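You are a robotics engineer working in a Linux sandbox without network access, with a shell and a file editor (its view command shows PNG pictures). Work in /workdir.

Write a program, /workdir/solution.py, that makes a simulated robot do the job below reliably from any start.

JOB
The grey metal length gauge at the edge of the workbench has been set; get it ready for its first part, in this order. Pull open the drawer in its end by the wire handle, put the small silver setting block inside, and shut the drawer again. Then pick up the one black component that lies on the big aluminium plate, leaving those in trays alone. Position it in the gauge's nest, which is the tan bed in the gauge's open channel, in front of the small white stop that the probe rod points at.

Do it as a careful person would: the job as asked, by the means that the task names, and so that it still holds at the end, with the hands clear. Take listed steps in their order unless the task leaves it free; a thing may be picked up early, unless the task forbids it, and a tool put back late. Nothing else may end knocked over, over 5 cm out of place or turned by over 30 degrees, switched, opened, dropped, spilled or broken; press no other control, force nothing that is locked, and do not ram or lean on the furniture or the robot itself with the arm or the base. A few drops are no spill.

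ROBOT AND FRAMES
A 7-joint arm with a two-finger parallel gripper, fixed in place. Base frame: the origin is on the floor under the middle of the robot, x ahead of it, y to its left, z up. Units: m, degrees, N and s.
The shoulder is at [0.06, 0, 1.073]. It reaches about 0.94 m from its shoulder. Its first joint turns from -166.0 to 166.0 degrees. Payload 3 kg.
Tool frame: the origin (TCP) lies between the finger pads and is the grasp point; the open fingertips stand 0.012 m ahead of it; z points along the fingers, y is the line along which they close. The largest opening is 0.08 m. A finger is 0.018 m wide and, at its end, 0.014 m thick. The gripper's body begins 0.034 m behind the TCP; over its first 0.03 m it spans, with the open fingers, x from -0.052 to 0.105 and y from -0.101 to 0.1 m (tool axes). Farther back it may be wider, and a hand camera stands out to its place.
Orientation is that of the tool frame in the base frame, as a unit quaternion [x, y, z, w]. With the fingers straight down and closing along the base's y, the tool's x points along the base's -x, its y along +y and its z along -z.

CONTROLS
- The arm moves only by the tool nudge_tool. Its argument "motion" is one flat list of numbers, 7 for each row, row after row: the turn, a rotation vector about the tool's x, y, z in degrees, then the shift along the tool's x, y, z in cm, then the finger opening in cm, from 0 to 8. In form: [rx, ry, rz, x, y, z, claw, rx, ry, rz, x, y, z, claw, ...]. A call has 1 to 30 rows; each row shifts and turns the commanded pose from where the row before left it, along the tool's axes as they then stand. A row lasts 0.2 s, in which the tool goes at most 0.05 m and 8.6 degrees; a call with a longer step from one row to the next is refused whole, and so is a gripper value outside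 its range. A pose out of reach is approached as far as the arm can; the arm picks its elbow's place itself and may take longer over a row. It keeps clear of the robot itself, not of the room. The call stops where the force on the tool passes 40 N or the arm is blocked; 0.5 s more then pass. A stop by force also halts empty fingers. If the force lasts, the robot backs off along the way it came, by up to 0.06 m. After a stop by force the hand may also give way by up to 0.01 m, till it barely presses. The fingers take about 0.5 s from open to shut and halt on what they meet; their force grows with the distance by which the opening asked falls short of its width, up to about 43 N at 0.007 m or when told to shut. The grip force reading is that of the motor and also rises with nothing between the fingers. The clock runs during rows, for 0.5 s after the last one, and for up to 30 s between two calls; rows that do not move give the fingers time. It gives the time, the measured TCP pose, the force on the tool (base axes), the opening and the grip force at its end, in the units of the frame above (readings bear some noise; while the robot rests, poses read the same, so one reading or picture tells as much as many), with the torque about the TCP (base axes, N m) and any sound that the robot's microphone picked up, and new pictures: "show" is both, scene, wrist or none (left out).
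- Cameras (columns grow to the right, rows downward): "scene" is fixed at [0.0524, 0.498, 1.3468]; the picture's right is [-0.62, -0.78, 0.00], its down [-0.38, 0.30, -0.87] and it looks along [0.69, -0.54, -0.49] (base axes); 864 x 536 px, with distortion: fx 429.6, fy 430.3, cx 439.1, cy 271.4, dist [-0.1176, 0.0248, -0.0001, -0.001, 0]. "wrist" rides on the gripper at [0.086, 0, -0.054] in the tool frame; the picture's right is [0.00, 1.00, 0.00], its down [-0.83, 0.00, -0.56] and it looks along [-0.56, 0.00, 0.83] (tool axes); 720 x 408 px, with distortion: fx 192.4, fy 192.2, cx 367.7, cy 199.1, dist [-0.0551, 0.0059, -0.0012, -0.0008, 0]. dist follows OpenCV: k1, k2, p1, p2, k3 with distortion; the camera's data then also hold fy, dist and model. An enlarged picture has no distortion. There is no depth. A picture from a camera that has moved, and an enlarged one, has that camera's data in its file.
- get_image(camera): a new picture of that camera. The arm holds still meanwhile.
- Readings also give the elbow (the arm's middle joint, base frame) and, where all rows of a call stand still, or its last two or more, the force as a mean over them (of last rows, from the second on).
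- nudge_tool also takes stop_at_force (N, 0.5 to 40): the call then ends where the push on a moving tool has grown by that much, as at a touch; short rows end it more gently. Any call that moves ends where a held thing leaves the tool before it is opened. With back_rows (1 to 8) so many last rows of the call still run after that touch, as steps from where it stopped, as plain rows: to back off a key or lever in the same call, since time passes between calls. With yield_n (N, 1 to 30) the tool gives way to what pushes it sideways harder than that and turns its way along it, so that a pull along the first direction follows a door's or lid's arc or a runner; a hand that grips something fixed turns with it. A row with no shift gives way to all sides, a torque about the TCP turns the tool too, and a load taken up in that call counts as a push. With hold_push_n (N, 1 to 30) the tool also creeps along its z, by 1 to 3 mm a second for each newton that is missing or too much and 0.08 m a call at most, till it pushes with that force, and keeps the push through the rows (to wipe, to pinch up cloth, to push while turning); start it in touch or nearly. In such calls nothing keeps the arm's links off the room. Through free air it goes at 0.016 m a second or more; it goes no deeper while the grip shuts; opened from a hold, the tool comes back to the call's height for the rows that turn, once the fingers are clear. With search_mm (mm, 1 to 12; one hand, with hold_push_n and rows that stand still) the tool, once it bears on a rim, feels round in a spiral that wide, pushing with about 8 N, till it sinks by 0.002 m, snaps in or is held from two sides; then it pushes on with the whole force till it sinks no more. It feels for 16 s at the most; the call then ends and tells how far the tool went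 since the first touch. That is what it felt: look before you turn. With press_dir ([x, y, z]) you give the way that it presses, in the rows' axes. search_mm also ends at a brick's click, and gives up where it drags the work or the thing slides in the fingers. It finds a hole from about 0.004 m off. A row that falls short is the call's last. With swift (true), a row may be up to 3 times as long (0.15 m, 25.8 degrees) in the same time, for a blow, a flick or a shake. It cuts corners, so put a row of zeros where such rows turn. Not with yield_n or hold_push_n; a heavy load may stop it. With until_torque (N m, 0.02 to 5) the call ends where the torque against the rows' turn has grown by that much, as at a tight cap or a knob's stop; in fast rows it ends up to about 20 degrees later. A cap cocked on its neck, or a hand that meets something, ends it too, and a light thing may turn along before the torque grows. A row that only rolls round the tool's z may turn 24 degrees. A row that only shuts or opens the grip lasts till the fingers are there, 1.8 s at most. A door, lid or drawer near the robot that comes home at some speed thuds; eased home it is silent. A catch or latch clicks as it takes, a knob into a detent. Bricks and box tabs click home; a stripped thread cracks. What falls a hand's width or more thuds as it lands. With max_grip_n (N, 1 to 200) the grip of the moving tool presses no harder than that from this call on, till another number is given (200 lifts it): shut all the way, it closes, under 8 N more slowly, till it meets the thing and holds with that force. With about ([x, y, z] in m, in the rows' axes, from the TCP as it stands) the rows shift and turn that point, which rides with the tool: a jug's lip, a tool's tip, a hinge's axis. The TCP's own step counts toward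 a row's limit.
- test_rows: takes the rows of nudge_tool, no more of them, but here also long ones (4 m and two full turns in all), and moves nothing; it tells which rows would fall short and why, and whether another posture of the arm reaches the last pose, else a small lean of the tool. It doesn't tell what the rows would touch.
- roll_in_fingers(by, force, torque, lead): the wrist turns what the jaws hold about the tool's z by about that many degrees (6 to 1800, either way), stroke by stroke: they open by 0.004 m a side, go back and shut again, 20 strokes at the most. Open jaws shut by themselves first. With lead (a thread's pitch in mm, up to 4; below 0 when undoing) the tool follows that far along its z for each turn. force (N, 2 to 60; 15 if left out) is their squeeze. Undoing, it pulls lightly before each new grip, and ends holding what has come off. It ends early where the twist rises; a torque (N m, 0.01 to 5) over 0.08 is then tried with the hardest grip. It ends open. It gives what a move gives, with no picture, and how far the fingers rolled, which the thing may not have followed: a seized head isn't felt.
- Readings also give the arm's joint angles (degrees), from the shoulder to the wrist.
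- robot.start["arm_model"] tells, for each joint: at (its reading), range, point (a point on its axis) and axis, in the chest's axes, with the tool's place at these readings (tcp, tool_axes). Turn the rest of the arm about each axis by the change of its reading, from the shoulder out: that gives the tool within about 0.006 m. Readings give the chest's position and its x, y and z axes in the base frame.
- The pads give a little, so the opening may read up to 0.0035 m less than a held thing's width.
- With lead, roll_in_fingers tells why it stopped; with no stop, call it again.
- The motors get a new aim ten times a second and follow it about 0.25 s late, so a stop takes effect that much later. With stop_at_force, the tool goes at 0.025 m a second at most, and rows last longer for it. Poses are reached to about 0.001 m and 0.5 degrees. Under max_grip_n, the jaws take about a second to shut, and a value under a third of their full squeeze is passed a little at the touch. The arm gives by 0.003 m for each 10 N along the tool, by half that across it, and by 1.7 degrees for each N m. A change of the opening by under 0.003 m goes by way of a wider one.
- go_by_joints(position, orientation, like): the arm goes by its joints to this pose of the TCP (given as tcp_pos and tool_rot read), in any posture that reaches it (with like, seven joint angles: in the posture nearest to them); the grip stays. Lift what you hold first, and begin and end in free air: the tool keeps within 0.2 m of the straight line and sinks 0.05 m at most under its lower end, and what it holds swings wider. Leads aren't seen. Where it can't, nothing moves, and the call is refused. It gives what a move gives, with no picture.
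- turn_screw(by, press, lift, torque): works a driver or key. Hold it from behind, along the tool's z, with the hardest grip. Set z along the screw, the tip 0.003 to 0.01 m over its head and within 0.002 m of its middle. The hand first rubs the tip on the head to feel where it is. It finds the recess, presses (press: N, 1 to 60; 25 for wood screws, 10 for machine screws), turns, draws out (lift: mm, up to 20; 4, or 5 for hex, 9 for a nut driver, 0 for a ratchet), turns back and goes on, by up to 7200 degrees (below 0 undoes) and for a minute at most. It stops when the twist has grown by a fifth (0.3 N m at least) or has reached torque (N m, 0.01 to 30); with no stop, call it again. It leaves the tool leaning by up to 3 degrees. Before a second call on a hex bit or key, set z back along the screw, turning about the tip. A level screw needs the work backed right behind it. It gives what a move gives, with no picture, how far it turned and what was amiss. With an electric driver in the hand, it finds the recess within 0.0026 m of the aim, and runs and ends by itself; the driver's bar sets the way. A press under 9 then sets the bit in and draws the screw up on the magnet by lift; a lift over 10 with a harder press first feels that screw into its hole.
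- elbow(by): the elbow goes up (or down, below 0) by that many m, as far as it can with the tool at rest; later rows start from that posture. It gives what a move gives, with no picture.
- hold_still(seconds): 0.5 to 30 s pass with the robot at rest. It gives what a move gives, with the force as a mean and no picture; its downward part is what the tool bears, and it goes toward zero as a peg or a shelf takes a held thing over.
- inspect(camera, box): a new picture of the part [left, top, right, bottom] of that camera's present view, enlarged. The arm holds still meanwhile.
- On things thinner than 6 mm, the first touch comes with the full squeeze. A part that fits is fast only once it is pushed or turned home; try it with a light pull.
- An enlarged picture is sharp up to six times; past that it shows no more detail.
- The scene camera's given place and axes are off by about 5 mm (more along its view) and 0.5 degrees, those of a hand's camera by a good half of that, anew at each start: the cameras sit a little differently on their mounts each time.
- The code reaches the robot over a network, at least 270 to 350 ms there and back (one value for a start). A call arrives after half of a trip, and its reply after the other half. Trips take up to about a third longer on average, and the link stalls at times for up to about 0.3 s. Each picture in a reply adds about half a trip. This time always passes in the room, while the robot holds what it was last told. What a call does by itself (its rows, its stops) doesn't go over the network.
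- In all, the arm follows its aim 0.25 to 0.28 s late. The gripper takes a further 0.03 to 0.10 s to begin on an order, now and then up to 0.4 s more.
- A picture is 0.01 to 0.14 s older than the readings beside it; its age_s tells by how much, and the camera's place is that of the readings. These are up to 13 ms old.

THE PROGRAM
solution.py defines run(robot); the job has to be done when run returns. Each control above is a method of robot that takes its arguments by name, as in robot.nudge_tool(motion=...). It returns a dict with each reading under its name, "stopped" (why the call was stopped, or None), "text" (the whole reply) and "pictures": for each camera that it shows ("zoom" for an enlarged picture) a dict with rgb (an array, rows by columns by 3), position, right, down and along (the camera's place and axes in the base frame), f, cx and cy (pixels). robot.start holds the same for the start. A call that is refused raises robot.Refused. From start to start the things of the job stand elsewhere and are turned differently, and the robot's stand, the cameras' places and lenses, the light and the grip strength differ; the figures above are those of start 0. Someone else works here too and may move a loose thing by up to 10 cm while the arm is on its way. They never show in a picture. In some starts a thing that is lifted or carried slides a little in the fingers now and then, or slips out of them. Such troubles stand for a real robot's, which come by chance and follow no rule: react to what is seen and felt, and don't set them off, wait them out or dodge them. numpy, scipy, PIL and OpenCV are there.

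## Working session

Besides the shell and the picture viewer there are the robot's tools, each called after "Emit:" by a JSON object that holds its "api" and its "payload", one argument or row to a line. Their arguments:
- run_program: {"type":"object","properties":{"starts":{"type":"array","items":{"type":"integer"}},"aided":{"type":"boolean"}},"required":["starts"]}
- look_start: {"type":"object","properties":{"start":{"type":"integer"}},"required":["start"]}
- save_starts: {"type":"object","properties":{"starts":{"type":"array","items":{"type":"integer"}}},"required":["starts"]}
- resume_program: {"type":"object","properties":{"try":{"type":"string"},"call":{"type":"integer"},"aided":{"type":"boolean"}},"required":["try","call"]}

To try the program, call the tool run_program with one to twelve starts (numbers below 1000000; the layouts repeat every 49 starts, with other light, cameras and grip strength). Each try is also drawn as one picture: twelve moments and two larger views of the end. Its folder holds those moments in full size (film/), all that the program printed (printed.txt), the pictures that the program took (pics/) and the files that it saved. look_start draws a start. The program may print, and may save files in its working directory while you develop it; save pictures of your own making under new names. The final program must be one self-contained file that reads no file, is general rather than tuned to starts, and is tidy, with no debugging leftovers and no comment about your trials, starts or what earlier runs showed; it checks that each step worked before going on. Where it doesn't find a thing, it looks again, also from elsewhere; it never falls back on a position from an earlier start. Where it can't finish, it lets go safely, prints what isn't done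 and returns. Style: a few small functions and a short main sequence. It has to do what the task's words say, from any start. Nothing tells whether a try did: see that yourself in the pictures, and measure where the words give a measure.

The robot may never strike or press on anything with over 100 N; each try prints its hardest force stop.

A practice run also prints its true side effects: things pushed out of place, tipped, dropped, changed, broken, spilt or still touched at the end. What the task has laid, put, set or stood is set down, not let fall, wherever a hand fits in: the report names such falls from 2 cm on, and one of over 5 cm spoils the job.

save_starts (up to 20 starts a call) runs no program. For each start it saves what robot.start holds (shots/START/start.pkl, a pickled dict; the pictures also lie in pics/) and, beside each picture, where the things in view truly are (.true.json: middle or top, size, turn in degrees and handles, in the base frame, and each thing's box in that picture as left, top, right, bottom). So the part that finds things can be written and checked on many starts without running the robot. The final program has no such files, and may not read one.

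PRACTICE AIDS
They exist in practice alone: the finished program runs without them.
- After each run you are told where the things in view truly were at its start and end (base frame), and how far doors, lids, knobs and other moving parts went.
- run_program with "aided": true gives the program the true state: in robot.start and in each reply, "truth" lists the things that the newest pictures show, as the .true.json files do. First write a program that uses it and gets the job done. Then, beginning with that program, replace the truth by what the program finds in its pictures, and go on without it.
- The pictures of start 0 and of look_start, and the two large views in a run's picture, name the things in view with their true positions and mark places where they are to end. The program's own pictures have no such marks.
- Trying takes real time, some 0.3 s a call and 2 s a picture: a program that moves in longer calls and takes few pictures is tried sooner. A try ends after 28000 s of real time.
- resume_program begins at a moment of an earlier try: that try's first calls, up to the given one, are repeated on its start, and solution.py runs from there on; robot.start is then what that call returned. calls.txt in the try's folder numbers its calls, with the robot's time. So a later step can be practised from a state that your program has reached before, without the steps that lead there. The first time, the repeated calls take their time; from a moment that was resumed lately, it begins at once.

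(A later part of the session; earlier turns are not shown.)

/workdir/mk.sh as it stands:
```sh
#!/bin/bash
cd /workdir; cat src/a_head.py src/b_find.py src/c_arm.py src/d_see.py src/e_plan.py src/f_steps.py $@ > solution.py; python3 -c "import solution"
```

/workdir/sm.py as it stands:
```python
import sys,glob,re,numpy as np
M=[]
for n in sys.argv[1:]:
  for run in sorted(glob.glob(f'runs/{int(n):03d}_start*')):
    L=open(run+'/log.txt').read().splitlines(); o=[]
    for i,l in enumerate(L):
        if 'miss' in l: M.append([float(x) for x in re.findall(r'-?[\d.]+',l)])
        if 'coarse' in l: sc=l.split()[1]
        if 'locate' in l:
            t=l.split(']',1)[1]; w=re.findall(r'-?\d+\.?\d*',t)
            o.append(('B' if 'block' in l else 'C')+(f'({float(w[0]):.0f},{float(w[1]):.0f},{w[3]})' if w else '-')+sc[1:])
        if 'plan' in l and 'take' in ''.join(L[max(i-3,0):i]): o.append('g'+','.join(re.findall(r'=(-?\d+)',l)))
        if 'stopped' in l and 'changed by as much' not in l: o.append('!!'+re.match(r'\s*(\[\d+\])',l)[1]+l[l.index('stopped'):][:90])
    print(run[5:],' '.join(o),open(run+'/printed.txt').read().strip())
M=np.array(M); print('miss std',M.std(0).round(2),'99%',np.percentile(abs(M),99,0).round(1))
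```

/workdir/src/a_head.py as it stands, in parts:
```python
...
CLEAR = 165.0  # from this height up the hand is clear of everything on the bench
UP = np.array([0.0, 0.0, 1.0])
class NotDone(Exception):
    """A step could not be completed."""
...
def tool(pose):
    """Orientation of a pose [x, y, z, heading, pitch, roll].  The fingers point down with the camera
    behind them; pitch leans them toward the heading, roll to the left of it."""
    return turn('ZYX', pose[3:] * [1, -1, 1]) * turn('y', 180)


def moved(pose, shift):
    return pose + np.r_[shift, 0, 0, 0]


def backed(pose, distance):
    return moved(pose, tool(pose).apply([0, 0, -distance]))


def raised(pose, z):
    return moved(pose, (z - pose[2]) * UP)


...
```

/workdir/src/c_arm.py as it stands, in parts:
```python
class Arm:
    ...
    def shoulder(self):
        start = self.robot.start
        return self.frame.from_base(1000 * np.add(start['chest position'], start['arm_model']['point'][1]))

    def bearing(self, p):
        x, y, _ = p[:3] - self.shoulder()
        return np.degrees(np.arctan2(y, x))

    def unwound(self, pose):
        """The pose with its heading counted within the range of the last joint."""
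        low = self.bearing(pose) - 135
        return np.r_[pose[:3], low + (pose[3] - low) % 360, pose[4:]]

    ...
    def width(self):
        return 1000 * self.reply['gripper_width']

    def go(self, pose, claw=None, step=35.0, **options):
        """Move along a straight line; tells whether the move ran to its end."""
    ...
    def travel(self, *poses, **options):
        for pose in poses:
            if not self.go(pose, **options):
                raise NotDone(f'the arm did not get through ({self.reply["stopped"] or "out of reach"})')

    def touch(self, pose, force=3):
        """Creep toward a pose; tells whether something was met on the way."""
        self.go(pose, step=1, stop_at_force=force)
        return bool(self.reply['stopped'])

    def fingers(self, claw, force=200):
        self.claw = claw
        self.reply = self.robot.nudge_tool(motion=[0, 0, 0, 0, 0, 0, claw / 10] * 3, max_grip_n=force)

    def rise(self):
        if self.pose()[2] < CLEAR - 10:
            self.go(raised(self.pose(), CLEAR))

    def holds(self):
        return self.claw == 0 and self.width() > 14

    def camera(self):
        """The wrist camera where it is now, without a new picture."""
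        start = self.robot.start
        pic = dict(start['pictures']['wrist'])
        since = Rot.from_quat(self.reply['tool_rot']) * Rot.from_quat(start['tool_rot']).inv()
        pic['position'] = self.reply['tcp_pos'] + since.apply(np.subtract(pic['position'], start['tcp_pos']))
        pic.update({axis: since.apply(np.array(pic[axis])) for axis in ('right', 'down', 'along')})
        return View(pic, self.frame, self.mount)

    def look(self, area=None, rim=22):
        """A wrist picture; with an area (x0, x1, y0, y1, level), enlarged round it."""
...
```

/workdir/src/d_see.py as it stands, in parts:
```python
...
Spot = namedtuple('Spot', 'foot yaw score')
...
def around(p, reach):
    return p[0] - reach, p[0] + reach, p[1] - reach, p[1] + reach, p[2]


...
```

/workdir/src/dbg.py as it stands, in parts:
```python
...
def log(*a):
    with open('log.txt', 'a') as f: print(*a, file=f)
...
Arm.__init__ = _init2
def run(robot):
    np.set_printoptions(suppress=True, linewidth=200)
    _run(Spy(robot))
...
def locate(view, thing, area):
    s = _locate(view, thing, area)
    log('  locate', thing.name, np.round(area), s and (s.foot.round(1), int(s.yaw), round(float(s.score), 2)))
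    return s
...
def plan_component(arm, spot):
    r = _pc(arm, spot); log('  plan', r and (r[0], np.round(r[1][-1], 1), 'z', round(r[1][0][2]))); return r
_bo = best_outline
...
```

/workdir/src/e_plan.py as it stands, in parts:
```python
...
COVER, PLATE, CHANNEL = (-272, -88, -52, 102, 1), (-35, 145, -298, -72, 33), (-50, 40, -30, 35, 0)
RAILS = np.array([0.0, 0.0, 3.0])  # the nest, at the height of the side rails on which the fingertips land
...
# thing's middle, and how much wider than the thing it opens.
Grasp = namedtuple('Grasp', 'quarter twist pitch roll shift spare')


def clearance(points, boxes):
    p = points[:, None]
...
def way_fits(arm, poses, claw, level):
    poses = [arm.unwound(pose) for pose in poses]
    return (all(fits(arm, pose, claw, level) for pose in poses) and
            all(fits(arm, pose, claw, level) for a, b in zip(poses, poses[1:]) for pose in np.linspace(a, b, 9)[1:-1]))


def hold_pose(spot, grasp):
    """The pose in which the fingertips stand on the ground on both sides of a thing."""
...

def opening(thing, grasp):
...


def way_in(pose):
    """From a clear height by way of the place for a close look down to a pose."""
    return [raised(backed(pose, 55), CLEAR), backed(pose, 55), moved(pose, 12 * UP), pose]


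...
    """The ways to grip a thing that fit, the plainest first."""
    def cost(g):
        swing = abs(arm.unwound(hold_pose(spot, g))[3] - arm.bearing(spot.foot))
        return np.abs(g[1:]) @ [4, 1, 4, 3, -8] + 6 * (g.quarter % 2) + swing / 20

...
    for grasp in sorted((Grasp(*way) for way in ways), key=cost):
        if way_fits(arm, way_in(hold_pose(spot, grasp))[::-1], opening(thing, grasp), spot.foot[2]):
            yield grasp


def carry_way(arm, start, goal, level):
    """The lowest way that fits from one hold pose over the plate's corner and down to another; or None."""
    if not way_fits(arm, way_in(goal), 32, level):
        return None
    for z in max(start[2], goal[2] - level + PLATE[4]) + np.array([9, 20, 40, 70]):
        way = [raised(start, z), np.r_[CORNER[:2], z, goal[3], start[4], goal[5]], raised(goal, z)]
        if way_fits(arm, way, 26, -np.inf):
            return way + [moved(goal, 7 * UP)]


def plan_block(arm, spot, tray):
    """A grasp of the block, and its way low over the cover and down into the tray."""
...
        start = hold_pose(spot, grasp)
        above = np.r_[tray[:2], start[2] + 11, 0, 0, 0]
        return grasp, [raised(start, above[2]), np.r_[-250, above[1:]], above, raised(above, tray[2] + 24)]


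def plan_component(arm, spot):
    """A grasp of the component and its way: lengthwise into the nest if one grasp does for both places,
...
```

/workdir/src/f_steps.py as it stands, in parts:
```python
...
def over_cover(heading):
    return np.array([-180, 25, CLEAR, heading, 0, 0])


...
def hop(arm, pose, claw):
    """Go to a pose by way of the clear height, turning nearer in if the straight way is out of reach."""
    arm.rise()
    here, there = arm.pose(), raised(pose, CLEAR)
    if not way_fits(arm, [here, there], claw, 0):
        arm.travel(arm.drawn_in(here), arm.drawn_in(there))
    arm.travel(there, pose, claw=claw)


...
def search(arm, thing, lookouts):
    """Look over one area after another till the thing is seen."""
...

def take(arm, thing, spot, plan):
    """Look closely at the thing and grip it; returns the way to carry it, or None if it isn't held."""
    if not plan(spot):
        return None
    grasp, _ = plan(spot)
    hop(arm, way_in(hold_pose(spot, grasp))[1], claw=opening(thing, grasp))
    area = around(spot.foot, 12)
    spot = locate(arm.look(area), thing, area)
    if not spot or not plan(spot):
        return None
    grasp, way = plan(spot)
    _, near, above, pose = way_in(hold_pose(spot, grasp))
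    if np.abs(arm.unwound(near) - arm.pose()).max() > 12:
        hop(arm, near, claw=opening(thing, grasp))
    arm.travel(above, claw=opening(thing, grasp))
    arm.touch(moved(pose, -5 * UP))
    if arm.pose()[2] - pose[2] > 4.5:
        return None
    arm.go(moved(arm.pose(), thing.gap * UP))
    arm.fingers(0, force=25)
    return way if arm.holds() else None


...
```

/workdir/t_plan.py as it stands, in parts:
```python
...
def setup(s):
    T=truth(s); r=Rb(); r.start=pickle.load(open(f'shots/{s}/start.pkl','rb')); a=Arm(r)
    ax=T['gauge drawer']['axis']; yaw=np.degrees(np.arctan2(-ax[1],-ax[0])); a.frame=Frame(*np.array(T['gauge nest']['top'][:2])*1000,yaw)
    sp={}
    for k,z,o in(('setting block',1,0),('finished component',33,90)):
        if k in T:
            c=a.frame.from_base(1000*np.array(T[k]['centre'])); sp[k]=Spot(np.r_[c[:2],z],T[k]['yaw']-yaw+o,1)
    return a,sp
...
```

```bash
cd /workdir && python3 - <<'E'
p='src/e_plan.py'; s=open(p).read()
s=s[:s.index('def opening(')]+'''def opening(thing, grasp):
    return (thing.length if grasp.quarter % 2 else thing.width) + grasp.spare + abs(grasp.twist) * .3


def way_in(pose):
    """From a clear height by way of the place for a close look down to a pose."""
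    return [raised(backed(pose, 55), CLEAR), backed(pose, 55), moved(pose, 12 * UP), pose]


def grasps(arm, thing, spot, quarters=range(4), twists=(0,), lean=0):
    """The ways to grip a thing that fit, the plainest first."""
    def cost(grasp):
        swing = abs(arm.unwound(hold_pose(spot, grasp))[3] - arm.bearing(spot.foot))
        return np.abs(grasp[1:]) @ [4, 1, 4, 3, -8] + 6 * (grasp.quarter % 2) + swing / 20

    ways = product(quarters, twists, range(-lean, lean + 1, 5), (0, -4, 4), (0, 6), (12, 7))
    for grasp in sorted((Grasp(*way) for way in ways), key=cost):
        if way_fits(arm, way_in(hold_pose(spot, grasp))[::-1], opening(thing, grasp), spot.foot[2]):
            yield grasp


def plan_block(arm, spot, tray):
    """Take the block and carry it low over the cover and down into the tray."""
    for grasp in grasps(arm, BLOCK, spot):
        pose = hold_pose(spot, grasp)
        above = np.r_[tray[:2], pose[2] + 11, 0, 0, 0]
        way = [raised(pose, above[2]), np.r_[-250, above[1:]], above, raised(above, tray[2] + 26)]
        return Move(pose, opening(BLOCK, grasp), way)
    raise NotDone('the hand cannot get at the setting block')


def carry_way(arm, pose, goal, level):
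    """The lowest way that fits from a pose over the plate's corner and down to a goal on a level; or None."""
    if way_fits(arm, way_in(goal), 32, level):
        for z in max(pose[2], goal[2] - level + PLATE[4]) + np.array([10, 20, 40, 70]):
            way = [raised(pose, z), np.r_[CORNER[:2], z, goal[3], pose[4], 0], raised(goal, z)]
            if way_fits(arm, way, 26, -np.inf):
                return way + [moved(goal, 10 * UP)]


def plan_component(arm, spot):
    """Carry the component lengthwise into the nest if one grasp does for both places; else onto the plate's
    corner, turned so that the next grasp will; else, with no room to grip it, slide it out."""
    direct = ((grasp, grasp._replace(pitch=grasp.pitch - ease, roll=roll), Spot(RAILS, yaw, 1))
              for grasp in grasps(arm, COMPONENT, spot, quarters=(0, 2), lean=25)
              for ease in (0, 5, -5, 10, -10) for roll in (0, 3, -3, 5, -5) for yaw in (0, 180))
    staged = ((grasp, grasp._replace(twist=0, roll=0), Spot(CORNER, yaw + flip, 1))
              for grasp in grasps(arm, COMPONENT, spot, twists=(0, -8, 8, -16, 16, -24, 24), lean=50)
              for yaw in (0, -20, 20, -40, 40, -60, 60, -80, 80) for flip in (0, 180))
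    for grasp, release, goal in chain(direct, staged):
        pose = hold_pose(spot, grasp)
        way = carry_way(arm, pose, hold_pose(goal, release), goal.foot[2])
        if way:
            return Move(pose, opening(COMPONENT, grasp), way)
    return plan_slide(arm, spot)


def plan_slide(arm, spot):
    """Set the shut fingertips on top of the component and draw it a short way toward the open plate."""
    shift = np.array([10, -160, spot.foot[2]]) - spot.foot
    top = Spot(spot.foot + 4 * UP, arm.bearing(spot.foot), 1)
    for roll, short, lean, twist, side in product((0, 4, -4, 8, -8), (0, 6), range(20, 51, 3),
                                                  range(-40, 41, 5), (1, -1)):
        pose = hold_pose(top, Grasp(1 - side, twist, side * lean, roll, short, 0))
        end = moved(pose, 45 * shift / np.linalg.norm(shift))
        if way_fits(arm, way_in(pose)[::-1], 0, spot.foot[2]) and way_fits(arm, [pose, end], 0, spot.foot[2]):
            return Move(pose, 0, [end])
    raise NotDone('the hand cannot get at the component')


'''
s=s.replace("shift spare')\n","shift spare')\n# Where the fingertips come down, their opening, and the poses that follow.\nMove = namedtuple('Move', 'pose claw way')\n")
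open(p,'w').write(s)
p='src/f_steps.py'; s=open(p).read()
s=s.replace("    arm.travel(there, pose, claw=claw)\n","    arm.travel(*([there, pose] if pose[2] < CLEAR else [pose]), claw=claw)\n")
s=s[:s.index('def take(')]+'''def come_down(arm, move):
    """Lower the fingertips till they touch; tells whether that was at the height planned."""
    _, near, above, pose = way_in(move.pose)
    if np.abs(arm.unwound(near) - arm.pose()).max() > 12:
        hop(arm, near, move.claw)
    arm.travel(above, claw=move.claw)
    arm.touch(moved(pose, (-5 if move.claw else -2) * UP))
    return arm.pose()[2] - pose[2] < 4.5


def carry(arm, thing, move):
    """Grip the thing and take it along the way, for as long as it stays in the fingers."""
    arm.go(moved(arm.pose(), thing.gap * UP))
    arm.fingers(0, force=25)
    for pose in move.way:
        if arm.width() < 14 or not arm.go(pose, step=25):
            break


def slide(arm, move):
    down = tool(move.pose).inv().apply(-UP).tolist()
    arm.go(raised(move.way[0], arm.pose()[2]), step=4, hold_push_n=5, press_dir=down)


def let_go(arm):
    """Lower whatever is held till it stands, release it, and withdraw."""
    if arm.claw == 0 and arm.width() > 2:
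        arm.touch(moved(arm.pose(), -90 * UP))
        arm.fingers(max(arm.width(), 24) + 6)
    if arm.pose()[2] < 80:
        for pose in way_in(arm.pose())[2:0:-1]:
            arm.go(pose)
    arm.rise()


def shift(arm, thing, spot, plan):
    """Look closely at the thing, plan anew by that look, and move it."""
    move = plan(spot)
    hop(arm, way_in(move.pose)[1], move.claw)
    area = around(spot.foot, 12)
    spot = locate(arm.look(area), thing, area)
    if spot:
        move = plan(spot)
        if come_down(arm, move):
            carry(arm, thing, move) if move.claw else slide(arm, move)
    let_go(arm)


def stow_block(arm, out):
    tray = np.array([-210 - out, 25, -54])
    inside = [(around(tray, 52), [tray[0] + 40, 25, 100, 0, 0, 0])]
    cover = [(COVER, over_cover(heading)) for heading in (0, 60, -60)]
    spot = search(arm, BLOCK, cover)
    for _ in range(6):
        shift(arm, BLOCK, spot, lambda spot: plan_block(arm, spot, tray))
        spot = search(arm, BLOCK, inside + cover)
        if spot.foot[2] == tray[2]:
            return
    raise NotDone('the setting block did not stay in the fingers')


def nest_component(arm):
    plate = [(PLATE, [-20, -110, CLEAR, -50, 20, 0]), (PLATE, [10, -210, CLEAR, -30, 25, 0])]
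    nest = [(CHANNEL, [-20, 0, 90, 0, 15, 0])]
    spot = search(arm, COMPONENT, plate * 2)
    for _ in range(9):
        shift(arm, COMPONENT, spot, lambda spot: plan_component(arm, spot))
        spot = search(arm, COMPONENT, (nest + plate if arm.pose()[1] > -40 else plate + nest) * 2)
        if abs(spot.foot[0]) < 10 and abs(spot.foot[1]) < 3.8 and abs((spot.yaw + 90) % 180 - 90) < 12:
            return
    raise NotDone('the component did not come to lie in the nest')


'''+s[s.index('def run('):]
open(p,'w').write(s)
p='src/c_arm.py'; s=open(p).read()
a,b=s.index('    def holds('),s.index('    def camera(')
s=s[:a]+s[b:]; open(p,'w').write(s)
p='src/dbg.py'; s=open(p).read()
s=s.replace("log('  plan', r and (r[0], np.round(r[1][-1], 1), 'z', round(r[1][0][2]))); return r","log('  plan', arm.unwound(r.pose)[3:].round(), round(r.claw), '->', np.round(r.way[-1]), 'z', round(r.way[0][2])); return r")
open(p,'w').write(s)
p='sm.py'; s=open(p).read(); s=s.replace("""o.append('g'+','.join(re.findall(r'=(-?\\d+)',l)))""","""o.append('g'+','.join(re.findall(r'-?\\d+',l)[:4]))"""); open(p,'w').write(s)
E
./mk.sh src/dbg.py
cat > t_mc.py <<'E'
from t_plan import *
def sim(a,c):
    out=[]
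    for k in range(6):
        try: m=plan_component(a,c)
        except NotDone: return out+['NONE']
        e=m.way[-1]
        if m.claw==0: out.append('slide'); c=c._replace(foot=np.r_[(c.foot+(e-m.pose)[:3]*.9)[:2],33]); continue
        if e[1]>-60: return out+['nest']
        q=round((m.pose[3]-c.yaw)/90); out.append('stage'); c=Spot(CORNER+np.r_[rng.uniform(-4,4,2),0],e[3]-90*q+rng.uniform(-3,3),1)
    return out+['LOOP']
rng=np.random.default_rng(int(sys.argv[1])); from collections import Counter; C=Counter()
seen=set()
for s in range(49):
    a,sp=setup(s); key=tuple((a.shoulder()[:2]/10).round())
    c=sp['finished component']; r=sim(a,c); C['true '+' '.join(r)]+=1
    if r[-1]!='nest' or len(r)>3: print('true',s,r,flush=True)
    for i in range(int(sys.argv[2])):
        while 1:
            p=c.foot+np.r_[rng.uniform(-100,100,2),0]
            if -18<p[0]<135 and -290<p[1]<-88 and np.linalg.norm(p-c.foot)<100: break
        c2=Spot(p,rng.uniform(0,180),1); r=sim(a,c2); C[' '.join(r)]+=1
        if r[-1]!='nest' or len(r)>3: print(s,p[:2].round(),round(c2.yaw),round(np.hypot(*(p-a.shoulder())[:2])),r,flush=True)
print(C)
E
(timeout 560 python3 t_mc.py 1 2 > /tmp/mc1.txt &  timeout 560 python3 t_mc.py 2 2 > /tmp/mc2.txt; wait); cat /tmp/mc1.txt /tmp/mc2.txt
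```

```text
12 [ 119. -130.] 141 955 ['NONE']
15 [ 115. -191.] 77 949 ['NONE']
21 [  57. -186.] 113 964 ['NONE']
29 [  44. -231.] 65 949 ['NONE']
41 [  30. -250.] 87 968 ['NONE']
47 [ 106. -159.] 144 940 ['NONE']
Counter({'nest': 47, 'stage nest': 39, 'true nest': 25, 'true stage nest': 21, 'NONE': 6, 'slide stage nest': 5, 'true slide stage nest': 3, 'stage stage nest': 1})
5 [ 104. -198.] 53 954 ['NONE']
10 [ 116. -160.] 126 931 ['NONE']
15 [ 125. -155.] 4 940 ['NONE']
29 [  28. -238.] 166 940 ['NONE']
41 [   9. -217.] 2 932 ['NONE']
Counter({'nest': 53, 'stage nest': 36, 'true nest': 25, 'true stage nest': 21, 'NONE': 5, 'slide stage nest': 4, 'true slide stage nest': 3})
```

```bash
cd /workdir && ls && ls src && wc -l src/*.py && cat mk.sh
```

```text
ba.py
ba2.py
ba3.py
base.py
dev.py
ex1.py
ex2.py
ex3.py
ex4.py
ex5.py
ex6.py
geo.py
kin.py
lg.py
mk.sh
mont.py
pics
reach.py
reach2.py
reach3.py
runs
shots
show.py
sm.py
solution.py
src
start0
stat1.py
t_ba.py
t_cal.py
t_coarse.py
t_drag.py
t_drag2.py
t_h2.py
t_h3.py
t_hard.py
t_loc.py
t_mc.py
t_plan.py
t_plan2.py
t_rect.py
t_tab.py
t_x.py
tab.py
truth.py
v
a_head.py
b_find.py
c_arm.py
d_see.py
dbg.py
e_plan.py
f_steps.py
x_collect.py
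x_test.py
   97 src/a_head.py
   42 src/b_find.py
   91 src/c_arm.py
   99 src/d_see.py
   65 src/dbg.py
  144 src/e_plan.py
  178 src/f_steps.py
   17 src/x_collect.py
   13 src/x_test.py
  746 total
#!/bin/bash
cd /workdir; cat src/a_head.py src/b_find.py src/c_arm.py src/d_see.py src/e_plan.py src/f_steps.py $@ > solution.py; python3 -c "import solution"
```

```bash
cd /workdir && cat src/a_head.py src/b_find.py src/c_arm.py
```

```text
"""Get the length gauge ready: setting block into its drawer, black component into its nest.

Lengths are in mm.  Once the gauge is found, everything is in its frame: the origin is the middle of
the nest's bed, x runs from the drawer toward the probe, y away from the bench, z up.
"""
from collections import namedtuple
from itertools import chain, product

import cv2
import numpy as np
from scipy.ndimage import map_coordinates
from scipy.optimize import least_squares
from scipy.spatial.transform import Rotation as Rot

NEST_HEIGHT = 832.0
CLEAR = 165.0  # from this height up the hand is clear of everything on the bench
UP = np.array([0.0, 0.0, 1.0])


class NotDone(Exception):
    """A step could not be completed."""


def turn(axis, degrees):
    return Rot.from_euler(axis, degrees, degrees=True)


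def tool(pose):
    """Orientation of a pose [x, y, z, heading, pitch, roll].  The fingers point down with the camera
    behind them; pitch leans them toward the heading, roll to the left of it."""
    return turn('ZYX', pose[3:] * [1, -1, 1]) * turn('y', 180)


def moved(pose, shift):
    return pose + np.r_[shift, 0, 0, 0]


def backed(pose, distance):
    return moved(pose, tool(pose).apply([0, 0, -distance]))


def raised(pose, z):
    return moved(pose, (z - pose[2]) * UP)


class Frame:
    """A level frame at the height of the nest."""

    def __init__(self, x=0.0, y=0.0, yaw=0.0):
        self.origin, self.yaw, self.R = np.array([x, y, NEST_HEIGHT]), yaw, turn('z', yaw)

    def to_base(self, p):
        return self.R.apply(p) + self.origin

    def from_base(self, p):
        return self.R.inv().apply(p - self.origin)


class View:
    """A picture and its camera in a frame; `mount` is the camera's shift and turn on its holder."""

    def __init__(self, pic, frame, mount=np.zeros(6)):
        axes = np.c_[pic['right'], pic['down'], pic['along']]
        self.pic, self.rgb = pic, pic['rgb']
        self.eye = frame.from_base(1000 * np.array(pic['position']) + axes @ mount[:3])
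        self.axes = frame.R.as_matrix().T @ axes @ Rot.from_rotvec(mount[3:], degrees=True).as_matrix()
        self.f, self.c = np.array([pic['f'], pic.get('fy', pic['f'])]), np.array([pic['cx'], pic['cy']])
        self.dist = np.array(pic.get('dist', np.zeros(5)), float)

    def project(self, p):
        q = (np.asarray(p, float) - self.eye) @ self.axes
        x, y = np.moveaxis(q[..., :2] / np.maximum(q[..., 2:], 1.0), -1, 0)
        k1, k2, p1, p2, _ = self.dist
        r2 = np.minimum(x * x + y * y, 6.0)
        s = 1 + k1 * r2 + k2 * r2 * r2 + 2 * (p1 * y + p2 * x)
        return np.stack([x * s + p2 * r2, y * s + p1 * r2], -1) * self.f + self.c

    def hit(self, uv, z):
        """Where the ray through a pixel meets the level z."""
        xy = cv2.undistortPoints(((np.array(uv) - self.c) / self.f).reshape(1, 1, 2), np.eye(3), self.dist)
        ray = self.axes @ np.r_[xy.ravel(), 1]
        return self.eye + ray * (z - self.eye[2]) / min(ray[2], -1e-3)

    def sample(self, image, p):
        """Values of a one-channel image at points of the scene; nan outside the picture."""
        return map_coordinates(image, np.moveaxis(self.project(p), -1, 0)[::-1], order=1, cval=np.nan)

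    def tones(self, blur=0.7):
        """Log brightness and log red-to-blue ratio."""
        rgb = cv2.GaussianBlur(self.rgb.astype(np.float32), (0, 0), blur) + 8
        return np.log(rgb.mean(2)), np.log(rgb[..., 0] / rgb[..., 2])


def grid(x0, x1, y0, y1, z, step):
    x, y = np.meshgrid(np.arange(x0, x1 + 1e-6, step), np.arange(y0, y1 + 1e-6, step))
    return np.stack([x, y, np.full(x.shape, float(z))], -1)


STICKER = np.array([-86.0, 25.6, 1.0])
# Patches of the gauge: x0, x1, y0, y1, z, then brightness and warmth against those of its cover.
LOOKS = [(-265, -190, -45, 95, 1, 0, 0), (-180, -105, -45, 95, 1, 0, 0), (-100, -88, -45, 0, 1, 0, 0),
         (-100, -88, 50, 90, 1, 0, 0), (-18, 18, -14, 14, 0, -.05, .45), (-55, 45, 52, 62, 20, .2, .25),
         (-55, 45, 28, 36, -8, -.6, .1), (-68, -57, -35, 35, -8, -.6, .1), (-20, 55, 72, 75, 42, -1.3, .1),
         (-25, 50, -52, -47, 30, -1.3, .1), (-25, 130, -180, -85, 33, .1, 0), (-25, 130, -290, -190, 33, .1, 0),
         (120, 160, -45, 80, 70, -.5, .05), (-260, -90, 125, 145, 1, -.45, 0), (-335, -312, 0, 95, 1, -.45, .1)]


def correlation(values, model):
    """Row-wise correlation with the model, skipping what is unseen and scaled down for it."""
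    seen = np.isfinite(values)
    n = np.maximum(seen.sum(-1, keepdims=True), 1)
    a, b = (np.where(seen, v - np.where(seen, v, 0).sum(-1, keepdims=True) / n, 0) for v in (values, model))
    return (a * b).sum(-1) / np.sqrt((a * a).sum(-1) * (b * b).sum(-1) + 1e-6) * np.sqrt(seen.mean(-1))


def spot_gauge(pic):
    """Score and rough frame of the gauge: each yellow spot is tried as its sticker, at every heading."""
    view = View(pic, Frame())
    light, warm = view.tones()
    yellow = warm - cv2.medianBlur(np.clip(warm * 60 + 100, 0, 255).astype(np.uint8), 31) / 60 + 100 / 60
    rows, cols = np.nonzero((yellow == cv2.dilate(yellow, np.ones((9, 9)))) & (yellow > .2) & (light > 3.4))
    points = np.array([(x, y, z) for x0, x1, y0, y1, z, *_ in LOOKS
                       for x, y in product(np.linspace(x0, x1, 4), np.linspace(y0, y1, 4))]) - STICKER
    model = np.repeat(np.array(LOOKS)[:, 5:], 16, 0)
    yaws = np.arange(0, 360, 3.0)
    fans = np.einsum('aij,nj->ani', turn('z', yaws[:, None]).as_matrix(), points)
    best = 0.0, None
    for i in np.argsort(-yellow[rows, cols])[:150]:
        patch = yellow[max(rows[i] - 12, 0):rows[i] + 13, max(cols[i] - 12, 0):cols[i] + 13]
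        v, u = np.nonzero(patch > .6 * yellow[rows[i], cols[i]])
        spot = view.hit((max(cols[i] - 12, 0) + u.mean(), max(rows[i] - 12, 0) + v.mean()), STICKER[2])
        if not 250 < np.hypot(*spot[:2]) < 1000:
            continue
        score = sum(correlation(view.sample(im, fans + spot), m) for im, m in zip((light, warm), model.T)) / 2
        k = np.argmax(score)
        if score[k] > best[0]:
            best = score[k], Frame(*(spot - turn('z', yaws[k]).apply(STICKER))[:2], yaws[k])
    return best


class Arm:
    """The robot, moved and read in the present frame."""

    def __init__(self, robot):
        self.robot, self.reply = robot, robot.start
        self.frame, self.mount, self.claw = Frame(), np.zeros(6), 80.0
        self.slack = np.zeros(3)  # how far the commanded place lies from the measured one

    def shoulder(self):
        start = self.robot.start
        return self.frame.from_base(1000 * np.add(start['chest position'], start['arm_model']['point'][1]))

    def bearing(self, p):
        x, y, _ = p[:3] - self.shoulder()
        return np.degrees(np.arctan2(y, x))

    def unwound(self, pose):
        """The pose with its heading counted within the range of the last joint."""
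        low = self.bearing(pose) - 135
        return np.r_[pose[:3], low + (pose[3] - low) % 360, pose[4:]]

    def drawn_in(self, pose, radius=680):
        """The pose brought toward the shoulder, to where the hand can take any lean."""
        outward = (pose[:3] - self.shoulder()) * [1, 1, 0]
        return moved(pose, outward * min(radius / np.linalg.norm(outward) - 1, 0))

    def pose(self):
        R = self.frame.R.inv() * Rot.from_quat(self.reply['tool_rot']) * turn('y', 180)
        p = self.frame.from_base(1000 * np.array(self.reply['tcp_pos']))
        return self.unwound(np.r_[p, R.as_euler('ZYX', degrees=True) * [1, -1, 1]])

    def width(self):
        return 1000 * self.reply['gripper_width']

    def go(self, pose, claw=None, step=35.0, **options):
        """Move along a straight line; tells whether the move ran to its end."""
        self.claw = self.claw if claw is None else claw
        start, end = moved(self.pose(), self.slack), self.unwound(np.array(pose, float))
        n = int(max(np.linalg.norm((end - start)[:3]) / step, np.abs(end - start)[3:].sum() / 8)) + 1
        path = np.linspace(start, end, n + 1)
        rows = [np.r_[(tool(a).inv() * tool(b)).as_rotvec(degrees=True), tool(a).inv().apply((b - a)[:3]) / 10,
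                      self.claw / 10] for a, b in zip(path, path[1:])]
        for i in range(0, n, 30):
            self.reply = self.robot.nudge_tool(motion=np.concatenate(rows[i:i + 30]).tolist(), **options)
            if self.reply['stopped']:
                break
        miss = (end - self.pose())[:3]
        arrived = not self.reply['stopped'] and np.linalg.norm(miss) < 8
        self.slack = .7 * np.clip(miss, -2, 2) * arrived
        return arrived

    def travel(self, *poses, **options):
        for pose in poses:
            if not self.go(pose, **options):
                raise NotDone(f'the arm did not get through ({self.reply["stopped"] or "out of reach"})')

    def touch(self, pose, force=3):
        """Creep toward a pose; tells whether something was met on the way."""
        self.go(pose, step=1, stop_at_force=force)
        return bool(self.reply['stopped'])

    def fingers(self, claw, force=200):
        self.claw = claw
        self.reply = self.robot.nudge_tool(motion=[0, 0, 0, 0, 0, 0, claw / 10] * 3, max_grip_n=force)

    def rise(self):
        if self.pose()[2] < CLEAR - 10:
            self.go(raised(self.pose(), CLEAR))

    def camera(self):
        """The wrist camera where it is now, without a new picture."""
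        start = self.robot.start
        pic = dict(start['pictures']['wrist'])
        since = Rot.from_quat(self.reply['tool_rot']) * Rot.from_quat(start['tool_rot']).inv()
        pic['position'] = self.reply['tcp_pos'] + since.apply(np.subtract(pic['position'], start['tcp_pos']))
        pic.update({axis: since.apply(np.array(pic[axis])) for axis in ('right', 'down', 'along')})
        return View(pic, self.frame, self.mount)

    def look(self, area=None, rim=22):
        """A wrist picture; with an area (x0, x1, y0, y1, level), enlarged round it."""
        if area is None:
            return View(self.robot.get_image(camera='wrist')['pictures']['wrist'], self.frame, self.mount)
        camera, (x0, x1, y0, y1, level) = self.camera(), area
        size = np.array(camera.rgb.shape[1::-1])
        uv = np.clip(camera.project(list(product((x0 - rim, x1 + rim), (y0 - rim, y1 + rim), (level, level + 9)))), 0, size)
        half = size * np.clip((np.ptp(uv, axis=0) / size).max(), 1 / 6, 1) / 2
        centre = np.clip((uv.min(0) + uv.max(0)) / 2, half, size - half)
        box = np.r_[centre - half, centre + half].round().astype(int).tolist()
        return View(self.robot.inspect(camera='wrist', box=box)['pictures']['zoom'], self.frame, self.mount)
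```

```bash
cd /workdir && cat src/d_see.py src/e_plan.py
```

```text
SCREWS = np.array([[-78.4, 97.3, 1], [-166.9, 99.7, 1], [-263.5, 96.8, 1], [-264.2, -53.2, 1]])


def flatten(view, image, plane):
    """The picture laid onto a grid of points, with its middle tone where it shows nothing."""
    flat = view.sample(image, plane)
    return np.nan_to_num(flat, nan=np.nanmedian(flat) if np.isfinite(flat).any() else 0).astype(np.float32)


def disc(radius):
    x = np.arange(-int(radius) - 1, int(radius) + 2)
    return np.clip(radius + .5 - np.hypot(x, x[:, None]), 0, 1).astype(np.float32)


def landmarks(view, leeway):
    """The sticker and the cover's screws, as pairs of known place and pixel."""
    light, warm = view.tones()
    found, step = [], .25
    for mark in [STICKER, *SCREWS]:
        plane = mark + grid(-28, 28, -28, 28, 0, step)
        if mark is STICKER:
            flat = flatten(view, warm, plane)
            strength = cv2.blur(np.minimum(flat - np.median(flat), .7), (int(10 / step) + 1, int(22 / step) + 1))
        else:
            dark = cv2.morphologyEx(flatten(view, light, plane), cv2.MORPH_BLACKHAT, np.uint8(disc(5 / step) > .5))
            strength = cv2.filter2D(dark, -1, disc(3.3 / step) / disc(3.3 / step).sum())
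        strength = cv2.GaussianBlur(strength, (0, 0), .7 / step) * (np.linalg.norm(plane - mark, axis=2) < leeway)
        if strength.max() > .15:
            found.append((mark, view.project(plane.reshape(-1, 3)[strength.argmax()])))
    return found


def survey(pics, frame):
    """The gauge's frame and the camera's mount that best explain the landmarks, and how many fit."""
    def misses(x):
        views = [View(pic, Frame(*x[:3]), x[3:]) for pic in pics]
        return np.array([(view.hit(uv, mark[2]) - mark)[:2] for view, marks in zip(views, seen) for mark, uv in marks])

    x = np.r_[frame.origin[:2], frame.yaw, np.zeros(6)]
    for leeway, scale in ((14, 3), (6, 1), (2.5, .4)):
        seen = [landmarks(View(pic, Frame(*x[:3]), x[3:]), leeway) for pic in pics]
        x = least_squares(lambda x: np.r_[misses(x).ravel(), x[3:6] / 10, x[6:]], x, loss='cauchy', f_scale=scale).x
    return Frame(*x[:3]), x[3:], int((np.abs(misses(x)).reshape(-1, 2).max(1) < .8).sum())


Thing = namedtuple('Thing', 'name length width height gap dark')  # gap: fingertips over its foot
Spot = namedtuple('Spot', 'foot yaw score')
BLOCK = Thing('setting block', 26, 20, 9, 4, False)
COMPONENT = Thing('component', 25.5, 23.5, 6, 1.2, True)


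def around(p, reach):
    return p[0] - reach, p[0] + reach, p[1] - reach, p[1] + reach, p[2]


def best_outline(view, light, thing, area, step, yaws):
    """The place in an area (x0, x1, y0, y1, level) where the thing's four edges show best."""
    x0, x1, y0, y1, level = area
    rim = 20
    plane = grid(x0 - rim, x1 + rim, y0 - rim, y1 + rim, level, step)
    low, top = (flatten(view, light, plane + z * UP) for z in (0, thing.height))
    if thing.dark:
        low, top = (cv2.morphologyEx(f, cv2.MORPH_OPEN, np.uint8(disc(3.2 / step) > .5)) for f in (low, top))
    window, inner = grid(-rim, rim, -rim, rim, 0, step), (slice(int(rim / step), -int(rim / step)),) * 2
    best = Spot(None, 0, -1)
    for yaw in yaws:
        score = 0
        for side in range(4):
            out, along = turn('z', yaw + 90 * side).as_matrix().T[:2]
            depth, span = (thing.width, thing.length) if side % 2 else (thing.length, thing.width)
            u = (window @ out - depth / 2) / (.3 + .8 * step)
            kernel = u * np.exp(-u * u / 2) * (np.abs(window @ along) < span / 2 - 1)
            kernel = np.where(u > 0, kernel / kernel[u > 0].sum(), kernel / -kernel[u < 0].sum())
            flat = np.where((view.eye - plane) @ out > 0, low, top) if thing.dark else -top
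            score = score + np.sqrt(np.clip(cv2.filter2D(flat, -1, kernel)[inner], 0, 1)) / 4
        if score.max() > best.score:
            best = Spot(plane[inner].reshape(-1, 3)[score.argmax()], yaw, score.max())
    return best


def tabs(view, light, foot, yaw):
    """How clearly the component's three bright tabs, 7 mm apart, show at the end that faces this way."""
    end = grid(7, 14, -10.5, 10.5, COMPONENT.height, .5)
    flat = flatten(view, light, foot + end @ turn('z', yaw).as_matrix().T)
    wave = np.exp(2j * np.pi * end[:, 0, 1] / 7) * np.hanning(len(end))
    return np.abs(wave @ cv2.blur(flat - flat.mean(0), (4, 1))).max()


def locate(view, thing, area):
    """Where the thing lies in the area, with the heading of its length; None if it isn't there."""
    light = view.tones()[0]
    foot, yaw, score = best_outline(view, light, thing, area, 1, np.arange(0, 180, 6))
    if score < .52:
        return None
    if thing is COMPONENT:
        yaw = max(yaw + np.arange(0, 360, 90), key=lambda yaw: tabs(view, light, foot, yaw))
    return best_outline(view, light, thing, around(foot, 3), .25, yaw + np.arange(-8, 9))


# Level areas x0, x1, y0, y1, z.
COVER, PLATE, CHANNEL = (-272, -88, -52, 102, 1), (-35, 145, -298, -72, 33), (-50, 40, -30, 35, 0)
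RAILS = np.array([0.0, 0.0, 3.0])  # the nest, at the height of the side rails on which the fingertips land
CORNER = np.array([-12.0, -100.0, 33.0])  # the part of the plate that is easiest to reach
# What stands round the work, as boxes x0, x1, y0, y1, top.
OBSTACLES = np.array([
    (-278, -75, -55, 104, 1), (-82, -76, -52, 92, 7),                   # cover and its rod
    (-39, -24, -20, 20, 8), (29, 111, -12, 12, 7), (-67, 55, 45, 68, 21),  # stop, probe, bar in the channel
    (-29, 66, 70, 77, 48), (-34, 61, -56, -43, 34),                     # black walls
    (59, 113, -56, -50, 66), (59, 113, 83, 90, 66), (111, 200, -56, 90, 71),  # grey walls and tower
    (-40, 147, -365, -67, 33), (58, 66, -77, -69, 38),                  # plate and its screw
    (-28, 70, -345, -305, 44), (-130, -10, -420, -305, 135), (-10, 200, -380, -322, 68),  # nipper, hose
    (-180, -95, -400, -280, 108), (-225, -45, -300, -57, 15)])          # bristles, trays
# Points on the hand's body, wrist and camera, in the tool's frame.
BODY = np.array([(s * x, y, z) for y in np.linspace(-101, 101, 35) for s in (1, -1)
                 for x, z in ((5, -34), (16, -34), (23, -55), (31, -100))]
                + [(55 * np.cos(a), 55 * np.sin(a), -125) for a in np.arange(16) * np.pi / 8]
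                + [(x, y, z) for y in (-16, -8, 0, 8, 16)
                   for x, z in ((-52, -41), (-52, -64), (73, -65), (85, -56), (97, -48), (106, -61))])
UPPER_ARM, FOREARM, WRIST_BACK, WRIST_ASIDE = 326.6, 392.8, 207.0, 88.0
# Which side of a thing the hand faces, its turn against that side, its lean, how far it stays short of the
# thing's middle, and how much wider than the thing it opens.
Grasp = namedtuple('Grasp', 'quarter twist pitch roll shift spare')
# Where the fingertips come down, their opening, and the poses that follow.
Move = namedtuple('Move', 'pose claw way')


def clearance(points, boxes):
    p = points[:, None]
    return np.max([boxes[:, 0] - p[..., 0], p[..., 0] - boxes[:, 1], boxes[:, 2] - p[..., 1],
                   p[..., 1] - boxes[:, 3], p[..., 2] - boxes[:, 4]], 0).min()


def fits(arm, pose, claw, level):
    """Whether the arm reaches a pose at ease, and the hand over that level touches nothing else."""
    R, shoulder = tool(pose), arm.shoulder()
    last_joint = np.radians(np.arange(-200, 111, 5))
    wrists = pose[:3] - R.apply(np.c_[-WRIST_ASIDE * np.cos(last_joint), WRIST_ASIDE * np.sin(last_joint),
                                      np.full(len(last_joint), WRIST_BACK)])
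    spans = np.linalg.norm(wrists - shoulder, axis=1)
    nearest, span = spans.argmin(), spans.min()
    if span > UPPER_ARM + FOREARM - 3 or nearest in (0, len(spans) - 1):
        return False
    line = (wrists[nearest] - shoulder) / span
    sag = np.arccos((span ** 2 + FOREARM ** 2 - UPPER_ARM ** 2) / (2 * span * FOREARM))
    above = UP - line * line[2]
    forearm = np.cos(sag) * line - np.sin(sag) * above / np.linalg.norm(above)
    if forearm @ R.apply(UP) > np.cos(np.radians(15)):
        return False
    fingers = [(x, s * (claw / 2 + y), z) for s in (1, -1) for x in (-9, 0, 9)
               for y, z in ((0, 12), (7, 12), (14, 12), (15, -6), (21, -15), (26, -24))]
    body = np.r_[pose[:3] + R.apply(BODY), wrists[nearest] + grid(-30, 30, -30, 30, -55, 30).reshape(-1, 3)]
    return min(clearance(body, OBSTACLES),
               clearance(pose[:3] + R.apply(fingers), OBSTACLES[OBSTACLES[:, 4] > level + 1])) > 2.5


def way_fits(arm, poses, claw, level):
    poses = [arm.unwound(pose) for pose in poses]
    return (all(fits(arm, pose, claw, level) for pose in poses) and
            all(fits(arm, pose, claw, level) for a, b in zip(poses, poses[1:]) for pose in np.linspace(a, b, 9)[1:-1]))


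def hold_pose(spot, grasp):
    """The pose in which the fingertips stand on the ground on both sides of a thing."""
    heading = spot.yaw + 90 * grasp.quarter + grasp.twist
    pose = np.r_[spot.foot, heading, grasp.pitch, grasp.roll]
    lean = np.radians(grasp.pitch)
    ahead = (9 * np.clip(grasp.pitch / 35, -1, 1) * np.cos(lean) - 12 * np.sin(lean)
             - grasp.shift * np.sign(grasp.pitch))
    height = 12 * np.cos(lean) + 9 * abs(np.sin(lean)) + 25 * abs(np.sin(np.radians(grasp.roll)))
    return moved(pose, turn('z', heading).apply([ahead, 0, height]))


def opening(thing, grasp):
    return (thing.length if grasp.quarter % 2 else thing.width) + grasp.spare + abs(grasp.twist) * .3


def way_in(pose):
    """From a clear height by way of the place for a close look down to a pose."""
    return [raised(backed(pose, 55), CLEAR), backed(pose, 55), moved(pose, 12 * UP), pose]


def grasps(arm, thing, spot, quarters=range(4), twists=(0,), lean=0):
    """The ways to grip a thing that fit, the plainest first."""
    def cost(grasp):
        swing = abs(arm.unwound(hold_pose(spot, grasp))[3] - arm.bearing(spot.foot))
        return np.abs(grasp[1:]) @ [4, 1, 4, 3, -8] + 6 * (grasp.quarter % 2) + swing / 20

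    ways = product(quarters, twists, range(-lean, lean + 1, 5), (0, -4, 4), (0, 6), (12, 7))
    for grasp in sorted((Grasp(*way) for way in ways), key=cost):
        if way_fits(arm, way_in(hold_pose(spot, grasp))[::-1], opening(thing, grasp), spot.foot[2]):
            yield grasp


def plan_block(arm, spot, tray):
    """Take the block and carry it low over the cover and down into the tray."""
    for grasp in grasps(arm, BLOCK, spot):
        pose = hold_pose(spot, grasp)
        above = np.r_[tray[:2], pose[2] + 11, 0, 0, 0]
        way = [raised(pose, above[2]), np.r_[-250, above[1:]], above, raised(above, tray[2] + 26)]
        return Move(pose, opening(BLOCK, grasp), way)
    raise NotDone('the hand cannot get at the setting block')


def carry_way(arm, pose, goal, level):
    """The lowest way that fits from a pose over the plate's corner and down to a goal on a level; or None."""
    if way_fits(arm, way_in(goal), 32, level):
        for z in max(pose[2], goal[2] - level + PLATE[4]) + np.array([10, 20, 40, 70]):
            way = [raised(pose, z), np.r_[CORNER[:2], z, goal[3], pose[4], 0], raised(goal, z)]
            if way_fits(arm, way, 26, -np.inf):
                return way + [moved(goal, 10 * UP)]


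def plan_component(arm, spot):
    """Carry the component lengthwise into the nest if one grasp does for both places; else onto the plate's
    corner, turned so that the next grasp will; else, with no room to grip it, slide it out."""
    direct = ((grasp, grasp._replace(pitch=grasp.pitch - ease, roll=roll), Spot(RAILS, yaw, 1))
              for grasp in grasps(arm, COMPONENT, spot, quarters=(0, 2), lean=25)
              for ease in (0, 5, -5, 10, -10) for roll in (0, 3, -3, 5, -5) for yaw in (0, 180))
    staged = ((grasp, grasp._replace(twist=0, roll=0), Spot(CORNER, yaw + flip, 1))
              for grasp in grasps(arm, COMPONENT, spot, twists=(0, -8, 8, -16, 16, -24, 24), lean=50)
              for yaw in (0, -20, 20, -40, 40, -60, 60, -80, 80) for flip in (0, 180))
    for grasp, release, goal in chain(direct, staged):
        pose = hold_pose(spot, grasp)
        way = carry_way(arm, pose, hold_pose(goal, release), goal.foot[2])
        if way:
            return Move(pose, opening(COMPONENT, grasp), way)
    return plan_slide(arm, spot)


def plan_slide(arm, spot):
    """Set the shut fingertips on top of the component and draw it a short way toward the open plate."""
    shift = np.array([10, -160, spot.foot[2]]) - spot.foot
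    top = Spot(spot.foot + 4 * UP, arm.bearing(spot.foot), 1)
    for roll, short, lean, twist, side in product((0, 4, -4, 8, -8), (0, 6), range(20, 51, 3),
                                                  range(-40, 41, 5), (1, -1)):
        pose = hold_pose(top, Grasp(1 - side, twist, side * lean, roll, short, 0))
        end = moved(pose, 45 * shift / np.linalg.norm(shift))
        if way_fits(arm, way_in(pose)[::-1], 0, spot.foot[2]) and way_fits(arm, [pose, end], 0, spot.foot[2]):
            return Move(pose, 0, [end])
    raise NotDone('the hand cannot get at the component')
```

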